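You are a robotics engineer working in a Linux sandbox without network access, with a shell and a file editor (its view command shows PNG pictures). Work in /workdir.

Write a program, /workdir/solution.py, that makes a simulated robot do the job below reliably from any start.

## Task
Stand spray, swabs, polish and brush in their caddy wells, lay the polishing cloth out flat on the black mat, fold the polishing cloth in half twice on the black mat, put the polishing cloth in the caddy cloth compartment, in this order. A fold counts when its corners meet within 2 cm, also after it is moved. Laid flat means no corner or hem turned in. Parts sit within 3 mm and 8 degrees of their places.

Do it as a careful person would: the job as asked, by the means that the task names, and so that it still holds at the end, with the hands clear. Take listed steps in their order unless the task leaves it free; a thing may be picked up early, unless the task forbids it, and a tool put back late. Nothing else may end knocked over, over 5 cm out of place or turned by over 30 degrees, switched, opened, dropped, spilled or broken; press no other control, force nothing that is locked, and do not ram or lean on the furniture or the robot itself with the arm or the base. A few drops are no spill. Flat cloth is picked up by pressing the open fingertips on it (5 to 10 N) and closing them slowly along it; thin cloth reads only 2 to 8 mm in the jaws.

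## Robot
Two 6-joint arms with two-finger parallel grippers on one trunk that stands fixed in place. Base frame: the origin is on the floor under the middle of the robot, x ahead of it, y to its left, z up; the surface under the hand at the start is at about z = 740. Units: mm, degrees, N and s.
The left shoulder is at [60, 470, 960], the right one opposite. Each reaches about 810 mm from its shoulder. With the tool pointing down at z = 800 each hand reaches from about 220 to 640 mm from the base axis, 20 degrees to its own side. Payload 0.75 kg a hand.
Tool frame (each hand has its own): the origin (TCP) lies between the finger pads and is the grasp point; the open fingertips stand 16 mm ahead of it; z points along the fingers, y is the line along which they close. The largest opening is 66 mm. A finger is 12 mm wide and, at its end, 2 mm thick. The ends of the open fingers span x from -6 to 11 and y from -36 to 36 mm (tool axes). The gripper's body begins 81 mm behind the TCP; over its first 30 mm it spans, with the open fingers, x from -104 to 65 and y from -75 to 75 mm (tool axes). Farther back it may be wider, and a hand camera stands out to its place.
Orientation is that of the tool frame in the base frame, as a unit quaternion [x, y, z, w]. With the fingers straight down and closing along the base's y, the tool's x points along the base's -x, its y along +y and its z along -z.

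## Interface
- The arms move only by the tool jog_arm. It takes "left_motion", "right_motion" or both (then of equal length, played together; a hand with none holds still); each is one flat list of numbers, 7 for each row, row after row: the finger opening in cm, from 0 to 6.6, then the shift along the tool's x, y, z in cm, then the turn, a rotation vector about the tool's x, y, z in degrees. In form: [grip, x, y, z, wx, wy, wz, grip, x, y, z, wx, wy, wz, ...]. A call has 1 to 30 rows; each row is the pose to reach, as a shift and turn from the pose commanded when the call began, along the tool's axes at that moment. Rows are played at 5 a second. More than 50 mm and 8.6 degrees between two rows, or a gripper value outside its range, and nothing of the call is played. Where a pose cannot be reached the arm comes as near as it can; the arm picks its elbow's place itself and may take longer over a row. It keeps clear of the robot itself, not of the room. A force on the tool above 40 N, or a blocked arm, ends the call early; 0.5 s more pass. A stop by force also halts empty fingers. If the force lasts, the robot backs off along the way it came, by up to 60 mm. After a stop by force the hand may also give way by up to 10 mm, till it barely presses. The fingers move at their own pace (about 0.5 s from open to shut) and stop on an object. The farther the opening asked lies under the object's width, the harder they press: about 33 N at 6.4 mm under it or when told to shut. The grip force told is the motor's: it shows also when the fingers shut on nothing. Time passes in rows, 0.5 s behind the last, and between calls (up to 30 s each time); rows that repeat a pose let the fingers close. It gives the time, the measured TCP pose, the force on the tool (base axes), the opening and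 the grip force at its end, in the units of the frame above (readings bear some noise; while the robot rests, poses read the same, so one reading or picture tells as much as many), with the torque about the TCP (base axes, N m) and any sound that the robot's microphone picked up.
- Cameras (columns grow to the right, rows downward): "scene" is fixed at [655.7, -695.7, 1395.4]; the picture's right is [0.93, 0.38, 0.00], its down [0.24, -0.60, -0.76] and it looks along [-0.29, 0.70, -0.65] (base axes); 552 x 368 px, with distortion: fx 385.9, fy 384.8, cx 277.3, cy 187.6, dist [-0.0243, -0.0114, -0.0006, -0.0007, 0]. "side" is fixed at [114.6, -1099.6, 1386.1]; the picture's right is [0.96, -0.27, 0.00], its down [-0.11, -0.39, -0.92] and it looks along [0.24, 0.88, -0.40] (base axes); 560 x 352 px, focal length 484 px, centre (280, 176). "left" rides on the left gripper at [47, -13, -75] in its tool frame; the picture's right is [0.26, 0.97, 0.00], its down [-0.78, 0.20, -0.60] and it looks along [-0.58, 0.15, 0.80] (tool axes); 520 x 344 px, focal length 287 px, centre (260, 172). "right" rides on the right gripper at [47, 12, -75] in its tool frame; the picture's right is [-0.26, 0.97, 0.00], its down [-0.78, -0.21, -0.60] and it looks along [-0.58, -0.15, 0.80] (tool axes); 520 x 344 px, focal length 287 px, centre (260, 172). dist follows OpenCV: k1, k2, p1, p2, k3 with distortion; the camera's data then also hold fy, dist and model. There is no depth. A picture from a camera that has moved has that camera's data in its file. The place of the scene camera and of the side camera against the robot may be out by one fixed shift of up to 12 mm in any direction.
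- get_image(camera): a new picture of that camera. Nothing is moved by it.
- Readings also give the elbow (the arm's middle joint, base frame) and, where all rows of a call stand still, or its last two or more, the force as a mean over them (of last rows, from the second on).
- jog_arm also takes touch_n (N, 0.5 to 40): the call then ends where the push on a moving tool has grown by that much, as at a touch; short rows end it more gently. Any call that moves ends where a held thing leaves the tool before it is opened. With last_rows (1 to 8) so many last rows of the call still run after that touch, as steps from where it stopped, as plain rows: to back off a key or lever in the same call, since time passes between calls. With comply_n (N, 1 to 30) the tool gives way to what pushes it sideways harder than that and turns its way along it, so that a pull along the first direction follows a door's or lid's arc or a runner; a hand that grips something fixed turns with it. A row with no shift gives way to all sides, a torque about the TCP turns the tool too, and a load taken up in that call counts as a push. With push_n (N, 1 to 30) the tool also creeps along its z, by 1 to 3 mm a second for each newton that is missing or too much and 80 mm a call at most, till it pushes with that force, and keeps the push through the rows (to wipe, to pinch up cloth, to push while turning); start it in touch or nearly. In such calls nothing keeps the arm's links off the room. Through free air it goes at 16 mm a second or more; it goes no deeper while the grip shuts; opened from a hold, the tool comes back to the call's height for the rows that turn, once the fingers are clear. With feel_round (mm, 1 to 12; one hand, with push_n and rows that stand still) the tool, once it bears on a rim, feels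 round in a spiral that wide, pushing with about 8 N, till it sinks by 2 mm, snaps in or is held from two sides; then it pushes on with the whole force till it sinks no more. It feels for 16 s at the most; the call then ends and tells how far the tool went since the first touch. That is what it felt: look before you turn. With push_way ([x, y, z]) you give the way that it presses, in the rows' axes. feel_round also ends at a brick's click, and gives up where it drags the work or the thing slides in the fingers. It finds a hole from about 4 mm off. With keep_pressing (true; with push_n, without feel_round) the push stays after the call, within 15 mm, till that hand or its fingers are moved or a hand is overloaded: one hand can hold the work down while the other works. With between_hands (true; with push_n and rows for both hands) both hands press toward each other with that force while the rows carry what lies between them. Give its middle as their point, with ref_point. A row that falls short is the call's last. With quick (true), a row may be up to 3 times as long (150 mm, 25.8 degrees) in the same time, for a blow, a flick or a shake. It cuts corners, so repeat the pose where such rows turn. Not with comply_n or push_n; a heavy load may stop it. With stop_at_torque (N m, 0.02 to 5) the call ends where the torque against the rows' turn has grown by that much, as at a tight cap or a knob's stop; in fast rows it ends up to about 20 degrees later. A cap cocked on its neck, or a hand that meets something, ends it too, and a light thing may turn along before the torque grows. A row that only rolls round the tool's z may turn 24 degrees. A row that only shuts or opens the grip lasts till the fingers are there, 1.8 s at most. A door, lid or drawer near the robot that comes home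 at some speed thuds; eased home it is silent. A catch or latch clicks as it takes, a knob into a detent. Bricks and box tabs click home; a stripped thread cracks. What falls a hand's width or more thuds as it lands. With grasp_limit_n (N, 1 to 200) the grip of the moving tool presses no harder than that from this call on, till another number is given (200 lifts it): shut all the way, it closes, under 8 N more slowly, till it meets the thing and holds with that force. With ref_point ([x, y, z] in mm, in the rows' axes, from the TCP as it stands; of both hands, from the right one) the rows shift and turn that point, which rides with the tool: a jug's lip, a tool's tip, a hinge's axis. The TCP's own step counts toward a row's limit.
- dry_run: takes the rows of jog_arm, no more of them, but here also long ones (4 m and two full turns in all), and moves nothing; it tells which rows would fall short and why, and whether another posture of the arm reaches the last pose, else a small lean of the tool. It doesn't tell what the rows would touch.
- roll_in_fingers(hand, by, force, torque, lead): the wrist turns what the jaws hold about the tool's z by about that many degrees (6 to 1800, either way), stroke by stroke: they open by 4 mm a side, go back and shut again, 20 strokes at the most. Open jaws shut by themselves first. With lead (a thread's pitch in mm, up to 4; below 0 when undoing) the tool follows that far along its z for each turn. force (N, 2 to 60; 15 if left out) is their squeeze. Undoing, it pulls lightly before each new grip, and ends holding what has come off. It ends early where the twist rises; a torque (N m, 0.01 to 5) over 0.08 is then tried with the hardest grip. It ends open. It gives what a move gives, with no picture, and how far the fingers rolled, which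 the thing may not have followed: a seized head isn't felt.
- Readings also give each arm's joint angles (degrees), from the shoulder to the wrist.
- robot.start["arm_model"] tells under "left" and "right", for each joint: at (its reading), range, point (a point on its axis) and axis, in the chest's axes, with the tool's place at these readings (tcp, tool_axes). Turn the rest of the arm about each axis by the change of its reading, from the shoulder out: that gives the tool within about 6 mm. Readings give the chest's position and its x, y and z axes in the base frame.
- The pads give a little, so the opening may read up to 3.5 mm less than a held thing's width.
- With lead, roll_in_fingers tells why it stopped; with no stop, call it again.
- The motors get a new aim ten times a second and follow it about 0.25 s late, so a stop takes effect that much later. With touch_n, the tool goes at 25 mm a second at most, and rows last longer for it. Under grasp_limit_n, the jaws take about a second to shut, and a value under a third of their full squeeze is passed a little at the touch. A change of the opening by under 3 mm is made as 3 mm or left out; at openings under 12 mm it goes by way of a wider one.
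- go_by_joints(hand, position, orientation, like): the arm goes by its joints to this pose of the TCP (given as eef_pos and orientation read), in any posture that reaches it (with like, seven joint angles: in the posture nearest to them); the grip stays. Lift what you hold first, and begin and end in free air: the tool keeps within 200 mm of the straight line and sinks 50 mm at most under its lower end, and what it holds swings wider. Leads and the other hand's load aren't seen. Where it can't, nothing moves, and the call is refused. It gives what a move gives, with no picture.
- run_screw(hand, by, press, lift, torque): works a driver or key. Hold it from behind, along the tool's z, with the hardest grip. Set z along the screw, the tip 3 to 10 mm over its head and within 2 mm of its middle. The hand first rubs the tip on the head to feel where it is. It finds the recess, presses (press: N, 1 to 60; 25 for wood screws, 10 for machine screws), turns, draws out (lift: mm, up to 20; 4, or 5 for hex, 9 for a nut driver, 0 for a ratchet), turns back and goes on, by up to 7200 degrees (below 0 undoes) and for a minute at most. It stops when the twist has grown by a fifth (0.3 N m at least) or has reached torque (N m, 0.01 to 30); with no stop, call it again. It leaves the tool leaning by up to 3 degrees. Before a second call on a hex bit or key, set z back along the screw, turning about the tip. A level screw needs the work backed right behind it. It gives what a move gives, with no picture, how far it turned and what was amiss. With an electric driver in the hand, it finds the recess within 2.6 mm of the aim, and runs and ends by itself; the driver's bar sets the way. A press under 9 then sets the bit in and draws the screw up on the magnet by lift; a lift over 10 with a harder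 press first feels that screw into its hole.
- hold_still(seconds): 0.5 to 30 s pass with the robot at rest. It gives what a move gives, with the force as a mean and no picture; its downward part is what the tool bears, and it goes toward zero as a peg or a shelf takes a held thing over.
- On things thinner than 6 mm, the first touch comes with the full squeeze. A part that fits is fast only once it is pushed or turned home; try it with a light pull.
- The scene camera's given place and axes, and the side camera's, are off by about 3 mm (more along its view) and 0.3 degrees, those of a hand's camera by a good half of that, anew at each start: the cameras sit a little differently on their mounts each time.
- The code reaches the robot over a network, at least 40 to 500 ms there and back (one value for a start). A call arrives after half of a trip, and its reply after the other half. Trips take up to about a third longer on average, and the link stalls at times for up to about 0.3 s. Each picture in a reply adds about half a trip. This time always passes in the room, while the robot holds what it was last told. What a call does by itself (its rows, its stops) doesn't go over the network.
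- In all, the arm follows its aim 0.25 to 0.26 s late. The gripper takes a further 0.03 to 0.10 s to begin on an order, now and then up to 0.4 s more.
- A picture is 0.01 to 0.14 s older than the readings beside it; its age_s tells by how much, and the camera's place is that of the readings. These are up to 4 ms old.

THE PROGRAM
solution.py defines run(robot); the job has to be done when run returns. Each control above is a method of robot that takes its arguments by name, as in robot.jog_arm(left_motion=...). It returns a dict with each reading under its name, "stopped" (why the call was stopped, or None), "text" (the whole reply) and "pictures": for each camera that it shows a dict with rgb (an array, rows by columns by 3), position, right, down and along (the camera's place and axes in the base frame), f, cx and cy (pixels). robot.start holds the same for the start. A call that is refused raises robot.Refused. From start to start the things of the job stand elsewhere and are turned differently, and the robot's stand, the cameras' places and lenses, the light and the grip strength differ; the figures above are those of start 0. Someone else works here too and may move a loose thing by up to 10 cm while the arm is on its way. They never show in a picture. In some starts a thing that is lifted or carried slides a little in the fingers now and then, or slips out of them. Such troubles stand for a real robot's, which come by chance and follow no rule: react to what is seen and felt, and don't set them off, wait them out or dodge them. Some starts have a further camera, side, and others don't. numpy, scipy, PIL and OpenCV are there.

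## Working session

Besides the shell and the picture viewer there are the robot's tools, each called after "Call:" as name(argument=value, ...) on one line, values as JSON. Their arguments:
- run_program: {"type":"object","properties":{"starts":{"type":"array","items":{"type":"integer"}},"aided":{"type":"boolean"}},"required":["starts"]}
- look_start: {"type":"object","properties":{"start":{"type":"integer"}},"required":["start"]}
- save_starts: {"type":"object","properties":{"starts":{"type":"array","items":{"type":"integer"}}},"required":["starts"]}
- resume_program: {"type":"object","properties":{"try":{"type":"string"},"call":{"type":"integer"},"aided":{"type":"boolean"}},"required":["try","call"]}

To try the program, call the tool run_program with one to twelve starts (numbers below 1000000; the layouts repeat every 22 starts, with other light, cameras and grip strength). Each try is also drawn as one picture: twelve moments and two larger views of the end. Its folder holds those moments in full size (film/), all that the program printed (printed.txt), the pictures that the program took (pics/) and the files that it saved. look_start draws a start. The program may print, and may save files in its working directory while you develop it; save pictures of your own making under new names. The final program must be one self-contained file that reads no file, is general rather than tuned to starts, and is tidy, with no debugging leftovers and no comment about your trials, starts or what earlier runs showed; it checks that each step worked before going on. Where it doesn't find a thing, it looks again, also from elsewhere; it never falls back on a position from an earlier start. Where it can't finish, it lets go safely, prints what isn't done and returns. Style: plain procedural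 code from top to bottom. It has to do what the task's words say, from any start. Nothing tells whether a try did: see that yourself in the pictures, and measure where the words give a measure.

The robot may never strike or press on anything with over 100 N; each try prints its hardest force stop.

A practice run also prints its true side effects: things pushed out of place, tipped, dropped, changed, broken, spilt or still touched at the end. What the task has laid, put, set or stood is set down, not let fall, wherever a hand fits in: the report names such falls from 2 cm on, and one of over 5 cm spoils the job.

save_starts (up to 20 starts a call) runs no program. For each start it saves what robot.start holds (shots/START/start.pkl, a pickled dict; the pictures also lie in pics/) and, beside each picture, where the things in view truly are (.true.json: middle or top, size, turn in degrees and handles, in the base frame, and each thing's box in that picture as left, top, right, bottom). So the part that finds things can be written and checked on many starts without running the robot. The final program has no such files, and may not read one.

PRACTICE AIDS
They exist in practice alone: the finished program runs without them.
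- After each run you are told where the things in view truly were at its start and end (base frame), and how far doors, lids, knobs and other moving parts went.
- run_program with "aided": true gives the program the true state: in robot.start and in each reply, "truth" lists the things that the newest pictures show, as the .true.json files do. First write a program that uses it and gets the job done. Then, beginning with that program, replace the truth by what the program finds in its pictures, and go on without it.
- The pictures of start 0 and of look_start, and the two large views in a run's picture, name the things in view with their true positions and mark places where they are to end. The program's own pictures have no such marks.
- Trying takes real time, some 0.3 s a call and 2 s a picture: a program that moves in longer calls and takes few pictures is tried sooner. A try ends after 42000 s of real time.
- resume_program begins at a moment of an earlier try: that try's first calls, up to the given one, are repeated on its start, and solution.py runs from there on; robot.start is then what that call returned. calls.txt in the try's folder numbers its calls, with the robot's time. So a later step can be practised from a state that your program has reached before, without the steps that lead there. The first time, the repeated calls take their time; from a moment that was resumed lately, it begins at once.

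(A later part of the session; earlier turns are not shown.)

```bash
cd /workdir && wc -l src/*.py dev/*.py
```

```text
   589 src/a_core.py
   368 src/b_bottles.py
   209 src/c_hands.py
   137 src/c_see.py
   317 src/d_cloth.py
   574 dev/bak_a1.py
   356 dev/bak_b1.py
   353 dev/bak_b2.py
   201 dev/bak_c_hands_019.py
   206 dev/bak_c_hands_020.py
   206 dev/bak_d_cloth_019.py
   282 dev/bak_d_cloth_020.py
   115 dev/bak_h1.py
    87 dev/bak_s1.py
    30 dev/cal1.py
    44 dev/cal2.py
    20 dev/common.py
   123 dev/cx.py
    16 dev/e1.py
    29 dev/e10.py
    21 dev/e11.py
    19 dev/e12.py
    68 dev/e13.py
    12 dev/e14.py
    14 dev/e2.py
    26 dev/e3.py
    21 dev/e4.py
    17 dev/e5.py
     8 dev/e6.py
    80 dev/e7.py
    13 dev/e8.py
    13 dev/e9.py
    12 dev/e9t.py
    12 dev/enh.py
    72 dev/exp_base.py
     4 dev/keys.py
    28 dev/kin.py
    19 dev/lastpics.py
    29 dev/mock.py
    12 dev/mont.py
    14 dev/near.py
    28 dev/ortho.py
     8 dev/pp.py
    34 dev/replay.py
    19 dev/sum.py
    14 dev/sum11.py
    16 dev/sum8.py
    19 dev/t_bot.py
    19 dev/t_col.py
    26 dev/t_col2.py
    26 dev/t_corner.py
    22 dev/t_drift.py
    23 dev/t_held.py
    17 dev/t_init.py
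    10 dev/t_jump.py
    42 dev/t_mock.py
    16 dev/t_mock7.py
    19 dev/t_mock8.py
    10 dev/t_oor.py
    19 dev/t_pinch.py
    15 dev/t_prof.py
    11 dev/t_reach.py
    13 dev/t_search.py
     8 dev/t_see.py
     9 dev/t_sm.py
    12 dev/t_wb.py
    44 dev/tail.py
     1 dev/v.py
    88 dev/vis0.py
  5364 total
```

```bash
cd /workdir && cat src/d_cloth.py
```

```text
# ---------------------------------------------------------------- spreading the cloth

# distance from the end and height of the hands while they lay down what hangs from them
HANG_PATH = ((340, 395), (210, 210), (70, 40), (0, 25))
SPREAD_PATH = ((340, 300), (200, 145), (80, 35), (0, 25))
FOLD_PATH = ((205, 160), (145, 125), (35, 25), (0, 18))
HEM = 7.0
ASKEW = 0.52


def on_mat(x, y):
    """The place x behind the nearest line of the mat on which the hands work, and y left of its middle."""
    return from_frame(frame("mat"), (max(20 - MAT_HALF[0], 242 - frame("mat")[0]) + x, y))


def best_y(room):
    """How far left of the mat's middle both hands work best, within the room that the cloth leaves."""
    return np.clip(-40 - frame("mat")[1], -room, room)


def lies_on_mat(cloth):
    return (np.abs(to_frame(frame("mat"), cloth.edge)) < MAT_HALF + 4).all()


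def corner_place(corner, sign):
    """Where to pinch beside a corner whose hem to the other hand leaves clockwise (1) or anticlockwise (-1).

    Also gives that hem's heading, and the yaws that close along the other hem.
    """
    held, other = corner.bisector - sign * np.pi / 4, corner.bisector + sign * np.pi / 4
    return corner.point + V["inset"] * direction(other) + V["across"] * direction(held), held, [held, held + np.pi]


def pull(cloth, corner, hang):
    """Takes a corner to the near left of the mat; tells whether that could be tried.

    It goes straight over the mat if that leads away from the heap; with hang, the cloth is lifted and laid out anew.
    """
    way = frame("mat")[2] - 0.6
    for hand, sign in product(("right", "left"), (1, -1)):
        xy, _, yaws = corner_place(corner, sign)
        end = on_mat(65, 120)
        end = end - unit(end - SHOULDER[hand][:2]) * max(norm(end - SHOULDER[hand][:2]) - 565, 0)
        if not hang and (norm(end - xy) < 45 or unit(end - xy) @ unit(xy - cloth.middle) < 0.1):
            continue
        for share in (1.0, 0.7, 0.4) if hang else (0.7,):
            turn = share * wrap(way - 0.3 * (not hang) - corner.bisector)
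            grips = best_grips({hand: grip_options(hand, xy, yaws, turn, end)})
            if grips:
                if pinch(cloth, grips, V["open"], 45, thickest=9):
                    ends = {hand: (end, grips[hand][1] + turn, 0.0)}
                    if hang and hand == "right":
                        drag_lay(grips, ends, way, HANG_PATH, 0.0)
                    else:
                        carry([(between(grips, ends, share), 25, 0) for share in (0.3, 0.6, 1)], None, 100)
                    smooth_out(ends, 56.0)
                return True
    return False


def spread(cloth, first, second):
    """Lifts the cloth by two corners and lays it out on the mat; tells whether the hands could reach them."""
    way = frame("mat")[2]
    ends = {hand: on_mat(25, best_y(28) + SIGN[hand] * (SIDE / 2 - V["across"] - V["slack"])) for hand in HANDS}
    for places in permutations(sorted([corner_place(first, 1), corner_place(second, -1)], key=lambda p: -p[0][1])):
        places = dict(zip(HANDS, places))
        if abs(wrap(heading(places["left"][0] - places["right"][0]) - np.pi / 2)) > 1.75:
            continue
        turns = {hand: wrap(way - SIGN[hand] * np.pi / 2 - places[hand][1]) for hand in HANDS}
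        grips = best_grips({hand: grip_options(hand, places[hand][0], places[hand][2], turns[hand], ends[hand])
                            for hand in HANDS})
        if grips:
            if pinch(cloth, grips, V["open"], 45, thickest=9):
                ends = {hand: (ends[hand], grips[hand][1] + turns[hand], 0.0) for hand in HANDS}
                drag_lay(grips, ends, way, SPREAD_PATH, 0.0)
                smooth_out(ends, 56.0, stretch=V["stretch"])
            return True
    return False


def draw_flat(cloth, box):
    """Draws the cloth away by its far corners, which unrolls the near hem; tells whether there was room for it."""
    _, right, left, _ = box.corners
    along = unit(left - right)
    away = np.array([along[1], -along[0]])
    depth, side = to_frame(np.r_[(left + right) / 2, heading(away)], cloth.edge).T
    near = (depth < -SIDE / 2) & (cloth.inward @ away > 0.6)
    distance = np.clip(2 * (SIDE + depth[near].max()) + 20, 40, 110) if near.any() else 110
    x, y = to_frame(frame("mat"), (left + right) / 2)
    x = min(x + distance, MAT_HALF[0] - 70)
    distance = x - to_frame(frame("mat"), (left + right) / 2)[0]
    y += np.clip(best_y(28) - y, -distance / 3, distance / 3)
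    yaw = heading(away) + np.clip(wrap(frame("mat")[2] - heading(away)), -distance / 600, distance / 600)
    goal, now = np.r_[from_frame(frame("mat"), (x, y)), yaw], np.r_[(left + right) / 2, heading(away)]
    grips, shifts = {}, {}
    for hand, back in product(HANDS, range(110, 10, -8)):
        place = np.array([-back, SIGN[hand] * (norm(left - right) / 2 - 14)])
        start, end = from_frame(now, place), from_frame(goal, place + [0, SIGN[hand] * (SIDE - norm(left - right)) / 2])
        options = grip_options(hand, end, [heading(end - SHOULDER[hand][:2])])
        if options and options[0][1][2] < 0.65 and reachable(hand, *tip_pose((start, *options[0][1][1:]))):
            grips[hand], shifts[hand] = (start, *options[0][1][1:]), end - start
    dbg("draw_flat", distance, {hand: (to_frame(now, grips[hand][0]), shifts[hand]) for hand in grips})
    if distance < 25 or len(grips) < 2:
        return False
    goals = hover(cloth, grips, 0.0, 60)
    if goals:
        touch_down(goals, 4.0)
        move({hand: [(aim(hand)[0] + at(shifts[hand], 0), aim(hand)[1])] for hand in HANDS}, 30)
        rise({hand: (p + at(shifts[hand], 0), axes) for hand, (p, axes) in goals.items()}, 28, 20)
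    return True


def smooth_corner(cloth, box, index):
    """Wipes a corner outwards while the other hand holds the cloth down; tells whether the hands could reach it.

    A corner that is turned in is first drawn inwards, which unrolls it if it lies underneath.
    """
    corner, dent = box.corners[index], box.dents[index]
    out = unit(corner - box.corners[index - 2])
    wiper, holder = HANDS if index > 1 else HANDS[::-1]
    inset, unroll = 2 * dent + V["wipe_in"], 2 * dent + 10 if dent > 10 else 0
    for distance in (280, 340, 390, 220):
        options = {}
        for hand, places in ((wiper, (-5, inset + unroll, inset)), (holder, (distance,))):
            places = [corner - place * out for place in places]
            options[hand] = [(cost, (places[-1], yaw, lean)) for cost, (_, yaw, lean)
                             in grip_options(hand, places[0], [heading(places[0] - SHOULDER[hand][:2])])
                             if all(reachable(hand, *tip_pose((xy, yaw, lean))) for xy in places)]
        grips = best_grips(options)
        if grips and hand_gap(tip_pose(grips[holder]), tip_pose(shifted(grips, -unroll * out)[wiper])) > 17:
            goals = hover(cloth, grips, 0.0, inset + 40)
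            if goals:
                lower(goals)
                press(holder, 10.0)
                press(wiper, V["wipe"])
                p, axes = aim(wiper)
                move({wiper: [(p + shift * at(out, 0), axes) for shift in (-unroll, inset + 15)]}, 20)
                dbg("wiped", index, dent, (pose(wiper)[0] - goals[wiper][0])[:2] @ out - inset, mism())
                goals[wiper] = (at(pose(wiper)[0], goals[wiper][0][2]), goals[wiper][1])
                rise(goals, 28, 20)
            return True
    return False


def flatten(cloth, box, history, dice):
    """Takes one step with a cloth that lies nearly flat; returns its name, or None if that does not help."""
    recent = history[max([k for k, step in enumerate(history) if step not in ("draw", "smooth")], default=0):]
    far_side_whole = box.sides[1] > SIDE - 28 and box.dents[1:3].max() < 12
    near_side_whole = box.sides[::2].min() > SIDE - 22 and max(box.hollow, *box.dents[::3]) < 9
    if cloth.share > 0.72 and far_side_whole and not near_side_whole and recent.count("draw") < 2:
        if draw_flat(cloth, box):
            return "draw"
    if cloth.share > 0.88 and recent.count("smooth") < 4:
        lengths = box.sides + np.roll(box.sides, 1) + 0.5 * norm(box.tips - np.roll(box.tips, 2, 0)) - box.dents
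        if V["iron"] and box.dents.max() < 9 and iron(cloth, box):
            return "smooth"
        if smooth_corner(cloth, box, (lengths + dice.uniform(0, 3, 4)).argmin()):
            return "smooth"
    return None


def open_up(cloth, history, dice):
    """Takes one step with a crumpled cloth; returns its name."""
    corners = find_corners(cloth)
    for corner in corners:
        corner.quality *= dice.uniform(0.8, 1)
    corners.sort(key=lambda corner: -corner.quality)
    pairs = []
    for a, b in permutations(corners, 2):
        arc, chord = (b.index - a.index) % len(cloth.edge), norm(a.point - b.point)
        hem = np.exp(-((arc - SIDE + 8) / 45) ** 2) * ramp(chord, 170, 230)
        if 130 < chord < SIDE + 20 and arc < len(cloth.edge) / 2:
            pairs.append((a.quality * b.quality * (0.2 + hem), a, b))
    pairs.sort(key=lambda pair: -pair[0])
    dbg("corners", [(c.point, round(c.quality, 2), true_corner(c.point)) for c in corners if c.quality > 0.05 or true_corner(c.point)], "pairs", [(round(p[0], 2), true_corner(p[1].point), true_corner(p[2].point)) for p in pairs[:3]])
    if len(history) < V["hangs"]: pairs = []
    if any(spread(cloth, a, b) for score, a, b in pairs if score > 0.3):
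        return "spread"
    if len(history) >= V["hangs"] and history[-2:] != ["pull"] * 2 and any(pull(cloth, c, False) for c in corners if c.quality > 0.2):
        return "pull"
    if any(spread(cloth, a, b) for score, a, b in pairs if score > 0.08):
        return "spread"
    if any(pull(cloth, corner, True) for corner in corners):
        return "hang"
    raise Unfinished("the cloth lies out of reach")


def iron(cloth, box):
    """Presses on two opposite corners and draws them apart, which takes out the creases between them."""
    _, far_right, _, near_left = box.corners
    out = unit(near_left - far_right)
    places = {"left": near_left - 12 * out, "right": far_right + 12 * out}
    grips = best_grips({hand: grip_options(hand, xy, [heading(xy - SHOULDER[hand][:2])]) for hand, xy in places.items()})
    goals = grips and hover(cloth, grips, 0.0, 60)
    if goals:
        touch_down(goals, V["iron"])
        shifts = {hand: SIGN[hand] * V["iron_by"] * at(out, 0) for hand in HANDS}
        move({hand: [(aim(hand)[0] + shifts[hand], aim(hand)[1])] for hand in HANDS}, 12)
        S.reading = S.robot.hold_still(seconds=2)
        dbg("ironed", {hand: pose(hand)[0] - goals[hand][0] for hand in HANDS}, mism())
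        rise({hand: (p + shifts[hand], axes) for hand, (p, axes) in goals.items()}, 28, 20)
    return bool(grips)


# ---------------------------------------------------------------- folding and stowing the cloth

def line_grips(line, insets, end, across_end):
    """Grips at the ends of a fold's line (left end first), and the same grips with the line's middle at end."""
    across = heading(line[0] - line[1])
    turn = wrap(across_end - across)
    places = {hand: xy - SIGN[hand] * inset * direction(across) for hand, xy, inset in zip(HANDS, line, insets)}
    span = norm(places["left"] - places["right"])
    ends = {hand: end + SIGN[hand] * span / 2 * direction(across_end) for hand in HANDS}
    grips = best_grips({hand: grip_options(hand, places[hand], [across, across + np.pi], turn, ends[hand])
                        for hand in HANDS})
    return grips, grips and {hand: (ends[hand], grips[hand][1] + turn, grips[hand][2]) for hand in HANDS}


def fold_first(cloth, box):
    """The spine is laid askew, so that both hands reach the ends of the next fold's line."""
    near_right, far_right, far_left, near_left = box.corners
    way = frame("mat")[2] - ASKEW
    end = on_mat(146, best_y(18)) - SIDE / 4 * direction(way)
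    grips, ends = line_grips([(near_left + far_left) / 2, (near_right + far_right) / 2], (HEM, HEM), end, way + np.pi / 2)
    if grips and pinch(cloth, grips, 30.0, 170):
        S.single = grip_width("right")
        drag_lay(grips, ends, way, FOLD_PATH)
        let_go(ends, way)
    return bool(grips)


def fold_second(cloth, box):
    """The left hand lifts the spine first: that makes the lower layer follow the right hand's pinch."""
    near_right, far_right, far_left, near_left = box.corners
    spine, hem = (near_left + near_right) / 2, (far_left + far_right) / 2
    way = frame("mat")[2] + np.pi + ASKEW
    end = on_mat(185, np.clip(-30 - frame("mat")[1], -60, 100))
    grips, ends = line_grips([spine, hem], (HEM, V["inset2"]), end, way - np.pi / 2)
    goals = grips and hover(cloth, grips, 34.0, 170)
    if not goals:
        return bool(grips)
    left, right = ({hand: goals[hand]} for hand in HANDS)
    set_grip("right", V["open2"], 2)
    touch_down(right, 3.0)
    touch_down(left, 6.0)
    work_fingers(left, 0.0, 6.0)
    rise({"left": (goals["left"][0] + 12 * at(unit(hem - spine), 0), goals["left"][1])}, 50)
    work_fingers(right, 0.0, 3.0)
    dbg("TRY", S.single, [grip_width(hand) for hand in HANDS], snap("right") and "", mism())
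    rise(goals, 50)
    drag_lay(grips, ends, way, V["path2"], 0.3)
    let_go(ends, way, roll=0.3)
    return True


def trail(points, towards):
    """The headings that a cloth takes up while it is drawn along these points."""
    headings = [towards]
    for step in np.diff(points, axis=0):
        headings.append(headings[-1] + norm(step) / 140 * np.sin(heading(step) - headings[-1]))
    return np.array(headings)


def stow(cloth, box):
    """Takes the folded cloth by its closed corner and draws it over the wall into the compartment."""
    closed, _, loose, _ = box.corners
    towards, final = heading(closed - loose), frame("caddy")[2] + np.pi / 4
    inner, force, height = V["stow"]
    opening, inward = inner + 10, -direction(towards)
    xy = closed + (inner - opening / 2) * inward
    start = closed + inner * inward
    end = from_frame(frame("caddy"), COMPARTMENT + [78, 84] - 0.5 * inner)
    routes = []
    for x, y in product(range(-110, -20, 10), range(-140, -20, 20)):
        via = from_frame(frame("caddy"), (x, y))
        points = np.r_[np.linspace(start, via, 9), np.linspace(via, end, 9)[1:]]
        headings = trail(points, towards)
        routes.append((300 * abs(headings[-1] - final) + norm(via - start) + norm(end - via), points, headings))
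    _, points, headings = min(routes, key=lambda route: route[0])
    dbg("route", to_frame(frame("caddy"), points[[0, 8, 16]]).ravel(), np.degrees(headings[[0, 8, 16]] - final))
    grips = best_grips({"left": grip_options("left", xy, [towards - np.pi / 2], final - towards, end)})
    if grips and pinch(cloth, grips, opening, 100, force, 9, at(inward, 0)):
        _, yaw, lean = grips["left"]
        ends = {"left": (end, yaw + final - towards, 0.0)}
        carry([({"left": (point, yaw + now - towards, lean * max(1 - k / 6, 0))}, height, 0.4 * ramp(k, 8, 13))
               for k, (point, now) in enumerate(zip(points, headings))], final, 60)
        dbg("lay", grip_width("left"), mism())
        let_go(ends, final, 16, 0.4)
    return bool(grips)


def fold_and_stow_cloth():
    """Looks at the cloth, takes the step that its shape calls for, and looks again."""
    folds, history, dice = None, [], np.random.default_rng(0)
    for _ in range(V["steps"]):
        park(*HANDS)
        cloth = see_cloth()
        if not cloth:
            raise Unfinished("the cloth was not found")
        box = fit_box(cloth, frame("mat")[2] + (0 if not folds or cloth.share > 0.8 else -ASKEW if cloth.share > 0.4 else np.pi + ASKEW))
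        report(history, cloth, box); checkpoint(str(len(history)), history=history, folds=folds)
        shortest = SIDE - (17 if history[-2:] == ["smooth"] * 2 else 11)
        flat = cloth.share > 0.94 and max(box.hollow, *box.dents) < 9 and box.sides.min() > shortest and lies_on_mat(cloth)
        if history[-1:] == ["stow"] and not lies_on_mat(cloth):
            return
        if flat and fold_first(cloth, box):
            folds, step = 1, "fold1"
        elif folds and 0.44 < cloth.share < 0.58 and box.depth < 175 and 280 < box.width < 330 and fold_second(cloth, box):
            folds, step = 2, "fold2"
        elif folds == 2 and cloth.share < 0.29 and box.dents.max() < 20 and stow(cloth, box):
            step = "stow"
        else:
            folds, step = None, flatten(cloth, box, history, dice) or open_up(cloth, history, dice)
        history.append(step)
    raise Unfinished("the cloth is not folded and stowed")
```

```bash
cd /workdir && cat src/c_hands.py src/c_see.py
```

```text
# ---------------------------------------------------------------- handling cloth
# A grip is the place of the fingertips on the table with the tool's yaw and lean: (xy, yaw, lean).

# balls that enclose a hand: middle in the tool's frame, and radius
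HAND_BALLS = np.array([(-80, 0, -112, 30), (0, -40, -95, 34), (0, 40, -95, 34), (45, 0, -85, 20),
                       (0, 0, -150, 45), (0, 0, -200, 45), (0, 0, -40, 26)], float)
PLATFORM_FRONT, PLATFORM_TOP = 173.0, 848.0
PRESS_DRIFT = 3.5
SIGN = {"left": 1, "right": -1}


def hand_gap(first, second):
    """The free room between two hands at these poses."""
    a, b = (p + HAND_BALLS[:, :3] @ axes.T for p, axes in (first, second))
    return (norm(a[:, None] - b) - HAND_BALLS[:, 3] - HAND_BALLS[:, 3:]).min()


def tip_pose(grip, height=0.0):
    """The tool pose whose lowest fingertip edge is this high over the grip's place."""
    xy, yaw, lean = grip
    axes = tool_axes(yaw, lean)
    return at(xy, TABLE + height) - TIP * axes[:, 2] - np.interp(lean, [-0.15, 0.15], [-6, 9]) * axes[:, 0], axes


def clear_of_room(p, axes):
    """The hand keeps off the robot's platform, and its body stays higher than the caddy."""
    x, _, z = (p + HAND_BALLS[:-1, :3] @ axes.T - HAND_BALLS[:-1, 3:]).T
    return ((x > PLATFORM_FRONT) | (z > PLATFORM_TOP)).all() and z.min() > CADDY_TOP + 12


def grip_options(hand, xy, yaws, turn=0.0, end=None):
    """The grips at a place that the hand reaches and can then turn on its way to end, each with a cost."""
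    outward = heading(xy - SHOULDER[hand][:2])
    later = outward if end is None else heading(end - SHOULDER[hand][:2])
    options = []
    for yaw in outward + wrap(np.asarray(yaws) - outward):
        twist = max(abs(yaw - outward), abs(yaw + turn - later))
        for lean in np.radians(np.arange(-28, 41, 4)) if twist < 2.4 else []:
            poses = [tip_pose((xy, yaw, lean), height) for height in (0, 50)]
            if all(reachable(hand, *goal) for goal in poses) and clear_of_room(*poses[0]):
                options.append((abs(lean) + lean ** 2 + 0.05 * twist ** 2, (xy, yaw, lean)))
    return sorted(options, key=lambda option: option[0])


def best_grips(options):
    """The cheapest grips of one or two hands that leave room between them, or None."""
    best = (np.inf, None)
    for choice in product(*options.values()):
        cost, grips = sum(cost for cost, _ in choice), [grip for _, grip in choice]
        if cost < best[0] and (len(grips) == 1 or hand_gap(*map(tip_pose, grips)) > 17):
            best = (cost, dict(zip(options, grips)))
    return best[1]


def tipped(axes, way, angle):
    """Tips the fingers towards the heading way."""
    return rot(angle * np.array([np.sin(way), -np.cos(way), 0])) @ axes


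def air_pose(hand, grip, height, way=None, roll=0.0):
    """Holds the fingertips over a grip's place, tipped towards way by roll and as much more as reach demands."""
    p, axes = tip_pose(grip, height)
    tip, outward = p + TIP * axes[:, 2], heading(p - SHOULDER[hand])
    way = outward if way is None else way
    tips = [tipped(tipped(axes, way, min(angle, 0.55)), outward, max(angle - 0.55, 0))
            for angle in sorted(np.arange(0, 1.5, 0.04), key=lambda angle: abs(angle - roll))]
    axes = next((axes for axes in tips if reachable(hand, tip - TIP * axes[:, 2], axes)), tips[0])
    return tip - TIP * axes[:, 2], axes


def shifted(grips, shift):
    return {hand: (xy + shift, yaw, lean) for hand, (xy, yaw, lean) in grips.items()}


def between(first, last, share):
    """Grips part of the way from first to last; the line between two hands turns rather than shortens."""
    middles = [np.mean([grip[0] for grip in grips.values()], 0) for grips in (first, last)]
    grips = {}
    for hand in first:
        a, b = first[hand][0] - middles[0], last[hand][0] - middles[1]
        arm = direction(heading(a) + share * wrap(heading(b) - heading(a))) * (norm(a) + share * (norm(b) - norm(a)))
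        grips[hand] = (middles[0] + share * (middles[1] - middles[0]) + arm,
                       *(u + share * (v - u) for u, v in zip(first[hand][1:], last[hand][1:])))
    return grips


def lower(goals, step=7.0):
    """Takes the hands straight down to their (position, axes) while working off the sideways error."""
    drop = max(pose(hand)[0][2] - goal[0][2] for hand, goal in goals.items())
    for rise in np.linspace(drop, 0, int(max(drop, 0) / step) + 2)[1:]:
        for hand in goals:
            rebase(hand, 0.7, 0.4)
        move({hand: [(p + rise * UP, axes)] for hand, (p, axes) in goals.items()}, 5 * step + 10)


def press(hand, force):
    """Presses the fingertips down; they stay pressed until the hand is moved."""
    play({hand: [(*aim(hand), S.opening[hand])] * 10}, push_n=force,
         push_way=[float(v) for v in -S.command[hand][1][2]])


def work_fingers(hands, opening, force, anchor=np.zeros(3)):
    """Slowly takes the pressing fingertips to an opening; the finger on the side of anchor stays where it is."""
    for _ in range(3):
        count = int(max(abs(grip_width(hand) - opening) for hand in hands) / 4.5) + 2
        rows = {hand: [(aim(hand)[0] + anchor * (grip_width(hand) - width) / 2, aim(hand)[1], width)
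                       for width in [*np.linspace(grip_width(hand), opening, count)[1:], opening]] for hand in hands}
        if not play(rows, **({"push_n": force} if force else {})):
            break


def hover(cloth, grips, opening, radius):
    """Brings the fingertips over their places, after a look at the outline within a radius of each.

    Returns the poses just above the cloth, or None if it is no longer there.
    """
    move({hand: [air_pose(hand, grip, 170), air_pose(hand, grip, 115)] for hand, grip in grips.items()},
         openings={hand: opening for hand in grips})
    shifts = {hand: sight_shift(look(hand), cloth, grip[0], radius) for hand, grip in grips.items()}
    dbg("shifts", shifts)
    if any(shift is None for shift in shifts.values()):
        return None
    goals = {hand: tip_pose((xy + shifts[hand] - PRESS_DRIFT * unit(xy - SHOULDER[hand][:2]), yaw, lean), 6)
             for hand, (xy, yaw, lean) in grips.items()}
    move({hand: [(p + 35 * UP, axes)] for hand, (p, axes) in goals.items()})
    return goals


def touch_down(goals, force):
    lower(goals)
    for hand in goals if force else []:
        press(hand, force)
    dbg("pressed", {hand: (pose(hand)[0] - goals[hand][0], S.opening[hand] and snap(hand) and "") for hand in goals})


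def rise(goals, height, speed=40.0):
    """Lifts pressing hands off the table, to this height above their (position, axes)."""
    move({hand: [(aim(hand)[0] + height * UP, aim(hand)[1])] for hand in goals}, speed)
    for hand in goals:
        rebase(hand, 0.8, 0.3)
    move({hand: [(p + height * UP, axes)] for hand, (p, axes) in goals.items()}, speed)


def pinch(cloth, grips, opening, radius, force=7.0, thickest=5.0, anchor=np.zeros(3)):
    """Presses the open fingertips on the cloth and closes them along it; tells whether every hand holds it."""
    goals = hover(cloth, grips, opening, radius)
    if not goals:
        return False
    touch_down(goals, force)
    work_fingers(grips, 0.0, force, anchor)
    goals = {hand: (p + anchor * opening / 2, axes) for hand, (p, axes) in goals.items()}
    if max(map(grip_width, grips)) > thickest:
        dbg("thick", [grip_width(hand) for hand in grips])
        play({hand: [(*aim(hand), 0.0)] * 10 for hand in grips})
    dbg("shut", [grip_width(hand) for hand in grips])
    if not all(0.7 < grip_width(hand) < thickest for hand in grips):
        work_fingers(grips, opening + 4, force)
    rise(goals, 28)
    dbg("pinched", [grip_width(hand) for hand in grips])
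    return all(0.7 < grip_width(hand) < thickest for hand in grips)


def carry(stations, way, speed):
    """Takes the holding hands through stations of (grips, height, roll towards the heading way)."""
    move({hand: [air_pose(hand, grips[hand], height, way, roll) for grips, height, roll in stations]
          for hand in stations[0][0]}, speed)
    for hand in stations[0][0]:
        rebase(hand, 0.5, 0.3)


def drag_lay(grips, ends, way, path, roll=0.35):
    """Lifts pinched cloth till it hangs, and lays it out behind the hands as they come back against the heading way.

    The path holds their distances from the ends, and their heights.
    """
    reach, top = path[0]
    above = shifted(ends, min(reach, 210) * direction(way))
    carry([(grips, top / 2, 0), (grips, top, 0)], way, 90)
    carry([(between(grips, above, share), top, 0) for share in (0.25, 0.5, 0.75, 1)], way, 90)
    for index, (distance, height) in enumerate(path):
        carry([(shifted(ends, distance * direction(way)), height, roll * index / (len(path) - 1))], way, 80)
        if index == 0:
            S.reading = S.robot.hold_still(seconds=1)
        if index in (0, len(path) - 1): dbg("hang" if index == 0 else "lay", [grip_width(hand) for hand in grips], mism(way))


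def let_go(ends, way, height=7.0, roll=0.35):
    """Lowers the pinched cloth, opens the fingers and draws them back."""
    goals = {hand: air_pose(hand, grip, height, way, roll) for hand, grip in ends.items()}
    lower(goals)
    work_fingers(ends, 24.0, 0)
    move({hand: [(p - 30 * axes[:, 2] + 15 * UP, axes)] for hand, (p, axes) in goals.items()}, 60)


def smooth_out(ends, opening, height=5.0, stretch=0.0):
    """Sets the pinching fingertips down and spreads the cloth between them."""
    goals = {hand: tip_pose(grip, height) for hand, grip in ends.items()}
    lower(goals)
    work_fingers(ends, 16.0, 0)
    for hand in ends:
        press(hand, 6.0)
    if stretch:
        work_fingers(ends, 32.0, 6.0)
        apart = stretch * at(unit(ends["left"][0] - ends["right"][0]), 0)
        move({hand: [(aim(hand)[0] + share * SIGN[hand] * apart, aim(hand)[1]) for share in (1, 0.3)] for hand in ends}, 15)
    work_fingers(ends, opening, 6.0)
    rise(goals, 50, 80)


# ---------------------------------------------------------------- seeing the cloth

SIDE = 298.0
CELL = 1.5


def cloth_colour(view):
    """How much each pixel looks like the light blue cloth, also where the blue is overexposed."""
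    r, g, b = np.moveaxis(view.rgb / view.light[..., None], -1, 0)
    glare = ramp(view.raw[..., 2] * 1.0, 235, 250) * ramp(view.raw[..., 1] * 1.0 - view.raw[..., 0], 10, 25)
    return np.maximum(ramp(b - r, 0.12, 0.42) * ramp(b - g, -0.05, 0.05) * ramp(g - r, 0.03, 0.13), glare)


def cloth_layers(views, xy, z):
    """For each view, how cloth-coloured these points look; nan where it does not see them."""
    layers = []
    for view in views:
        pixels = project(view, at(xy, z))
        layers.append(np.where(sample(view.free, pixels) > 0.99, sample(cloth_colour(view), pixels), np.nan))
    return np.array(layers)


def map_cloth(views, z=TABLE + 2):
    """The anticlockwise outline, in steps of 1 mm, of what all views show as cloth at this height, or None."""
    grid = table_grid(frame("mat")[:2] + [20, 60], (380, 440), CELL)
    shown = (np.nan_to_num(np.fmin.reduce(cloth_layers(views, grid, z))) > 0.5).astype(np.uint8)
    for operation, size in ((cv2.MORPH_OPEN, 3), (cv2.MORPH_CLOSE, 5)):
        shown = cv2.morphologyEx(shown, operation, np.ones((size, size), np.uint8))
    contours = cv2.findContours(shown, cv2.RETR_EXTERNAL, cv2.CHAIN_APPROX_NONE)[0]
    contour = max(contours, key=cv2.contourArea, default=None)
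    if contour is None or cv2.contourArea(contour) * CELL ** 2 < 3000:
        return None
    edge = gaussian_filter1d(grid[contour[:, 0, 1], contour[:, 0, 0]], 1.2, axis=0, mode="wrap")
    if cv2.contourArea(edge.astype(np.float32), True) < 0:
        edge = edge[::-1]
    length = np.r_[0, np.cumsum(norm(np.diff(edge, axis=0)))]
    edge = np.stack([np.interp(np.arange(length[-1]), length, column) for column in edge.T], -1)
    inward = unit(np.roll(edge, -2, 0) - np.roll(edge, 2, 0))[:, ::-1] * [-1, 1]
    edge -= CELL / 2 * inward
    moments = cv2.moments(edge.astype(np.float32))
    unseen = np.isnan(cloth_layers(views, edge - 5 * inward, z)).all(0)
    return SimpleNamespace(views=views, edge=edge, inward=inward, unseen=edge[unseen], share=moments["m00"] / SIDE ** 2,
                           middle=np.array([moments["m10"], moments["m01"]]) / moments["m00"])


def see_cloth():
    """Maps the cloth with both hands' cameras, and looks again where its outline leaves their sight."""
    cloth = map_cloth([snap("scene")])
    guess, spread, views = cloth.middle if cloth else frame("mat")[:2], 70.0, []
    for _ in range(3):
        for hand in HANDS:
            across = direction(heading(guess - SHOULDER[hand][:2]) + np.pi / 2)
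            for shift in (-spread, spread):
                views.append(calibrate(snap_at(hand, at(guess + shift * across, TABLE), 400, row=0.05)))
            park(hand)
        cloth = map_cloth(views)
        if cloth and len(cloth.unseen) < 8:
            break
        guess, spread = (cloth.unseen.mean(0), spread) if cloth else (frame("mat")[:2], 2 * spread)
    return cloth


def sight_shift(view, cloth, point, radius):
    """How far the outline round a point lies from where it was mapped; None if it is no longer there."""
    near = norm(cloth.edge - point) < radius
    lines = cloth.edge[near, None] + cloth.inward[near, None] * np.arange(-11.75, 12, 0.5)[:, None]
    profiles = cloth_layers([view], lines, TABLE + 2)[0]
    seen = np.isfinite(profiles).all(1)
    found = seen & (profiles[:, :3].mean(1) < 0.3) & (profiles[:, -3:].mean(1) > 0.7)
    dbg("sight_shift", view.name, near.sum(), seen.sum(), found.sum())
    if found.sum() < 0.3 * seen.sum():
        return None
    normals, depths = cloth.inward[near][found], 12 - 0.5 * (profiles[found] > 0.5).sum(1)
    return np.linalg.solve(normals.T @ normals + 8 * np.eye(2), normals.T @ depths)


def fit_line(points):
    """A point on the line through these points, and its direction from the first to the last."""
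    middle = points.mean(0)
    along = np.linalg.svd(points - middle, full_matrices=False)[2][0]
    return middle, along * np.sign(along @ (points[-1] - points[0]))


def crossing(first, second):
    (a, u), (b, v) = first, second
    return a + u * np.linalg.lstsq(np.c_[u, -v], b - a, rcond=None)[0][0]


def fit_box(cloth, way):
    """The outline as a four-sided figure, seen along about the heading way.

    Gives the least rectangle's yaw, depth and width; the corners (near right, far right, far left, near left),
    the outline's tips next to them, how far these fall short and the distance from each tip to the next;
    and the depth of the outline's deepest hollow.
    """
    middle, _, angle = cv2.minAreaRect(cloth.edge.astype(np.float32))
    yaw = way + wrap(4 * (np.radians(angle) - way)) / 4
    local = to_frame(np.r_[middle, yaw], cloth.edge)
    half = np.abs(local).max(0)
    nearest = np.c_[half + local, half - local].argmin(1)
    lines = []
    for side in range(4):
        points = cloth.edge[nearest == side]
        kept = points if len(points) > 20 else cloth.edge
        for _ in range(4):
            a, u = fit_line(kept)
            off = np.abs((kept - a) @ [u[1], -u[0]])
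            kept = kept[off <= np.percentile(off, 88)]
        lines.append((a, u))
    corners = np.array([crossing(lines[side], lines[(side + 1) % 4]) for side in range(4)])
    tips = cloth.edge[(cloth.edge @ direction(yaw + np.radians([-135, -45, 45, 135]))).argmax(0)]
    hull = cv2.convexHull(cloth.edge.astype(np.float32))
    return SimpleNamespace(yaw=yaw, depth=2 * half[0], width=2 * half[1], corners=corners, tips=tips,
                           dents=norm(cloth.edge[:, None] - corners).min(0), sides=norm(np.roll(tips, -1, 0) - tips),
                           hollow=max(cv2.pointPolygonTest(hull, tuple(point), True) for point in cloth.edge[::3]))


def find_corners(cloth):
    """The points of the outline, each with how much it looks like one of the cloth's own corners lying flat."""
    edge, count = cloth.edge, len(cloth.edge)
    ahead, behind = unit(np.roll(edge, -18, 0) - edge), unit(edge - np.roll(edge, 18, 0))
    bend = np.arctan2(behind[:, 0] * ahead[:, 1] - behind[:, 1] * ahead[:, 0], (ahead * behind).sum(1))
    disc = table_grid((0, 0), (12, 12), 1.0).reshape(-1, 2)
    disc = disc[norm(disc) < 12]
    corners = []
    for i in np.flatnonzero((bend > 0.45) & (bend == maximum_filter1d(bend, 31, mode="wrap"))):
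        lines = [fit_line(edge[(i + sign * np.arange(5, 26)) % count]) for sign in (1, -1)]
        point = crossing(*lines) if norm(crossing(*lines) - edge[i]) < 10 else edge[i]
        angle, bisector = np.arccos(np.clip(lines[0][1] @ lines[1][1], -1, 1)), unit(lines[0][1] + lines[1][1])
        inside = unit(disc) @ bisector > np.cos(angle / 2)
        wrong = np.abs(cloth_layers(cloth.views, point + disc, TABLE + 2) - inside).mean(1)
        wrong = wrong[np.isfinite(wrong)].mean() if np.isfinite(wrong).any() else 0.2
        quality = 1 / (1 + ((angle - np.pi / 2) / 0.35) ** 2) / (1 + (wrong / 0.1) ** 3)
        corners.append(SimpleNamespace(index=i, point=point, bisector=heading(bisector), quality=quality))
    return corners
```

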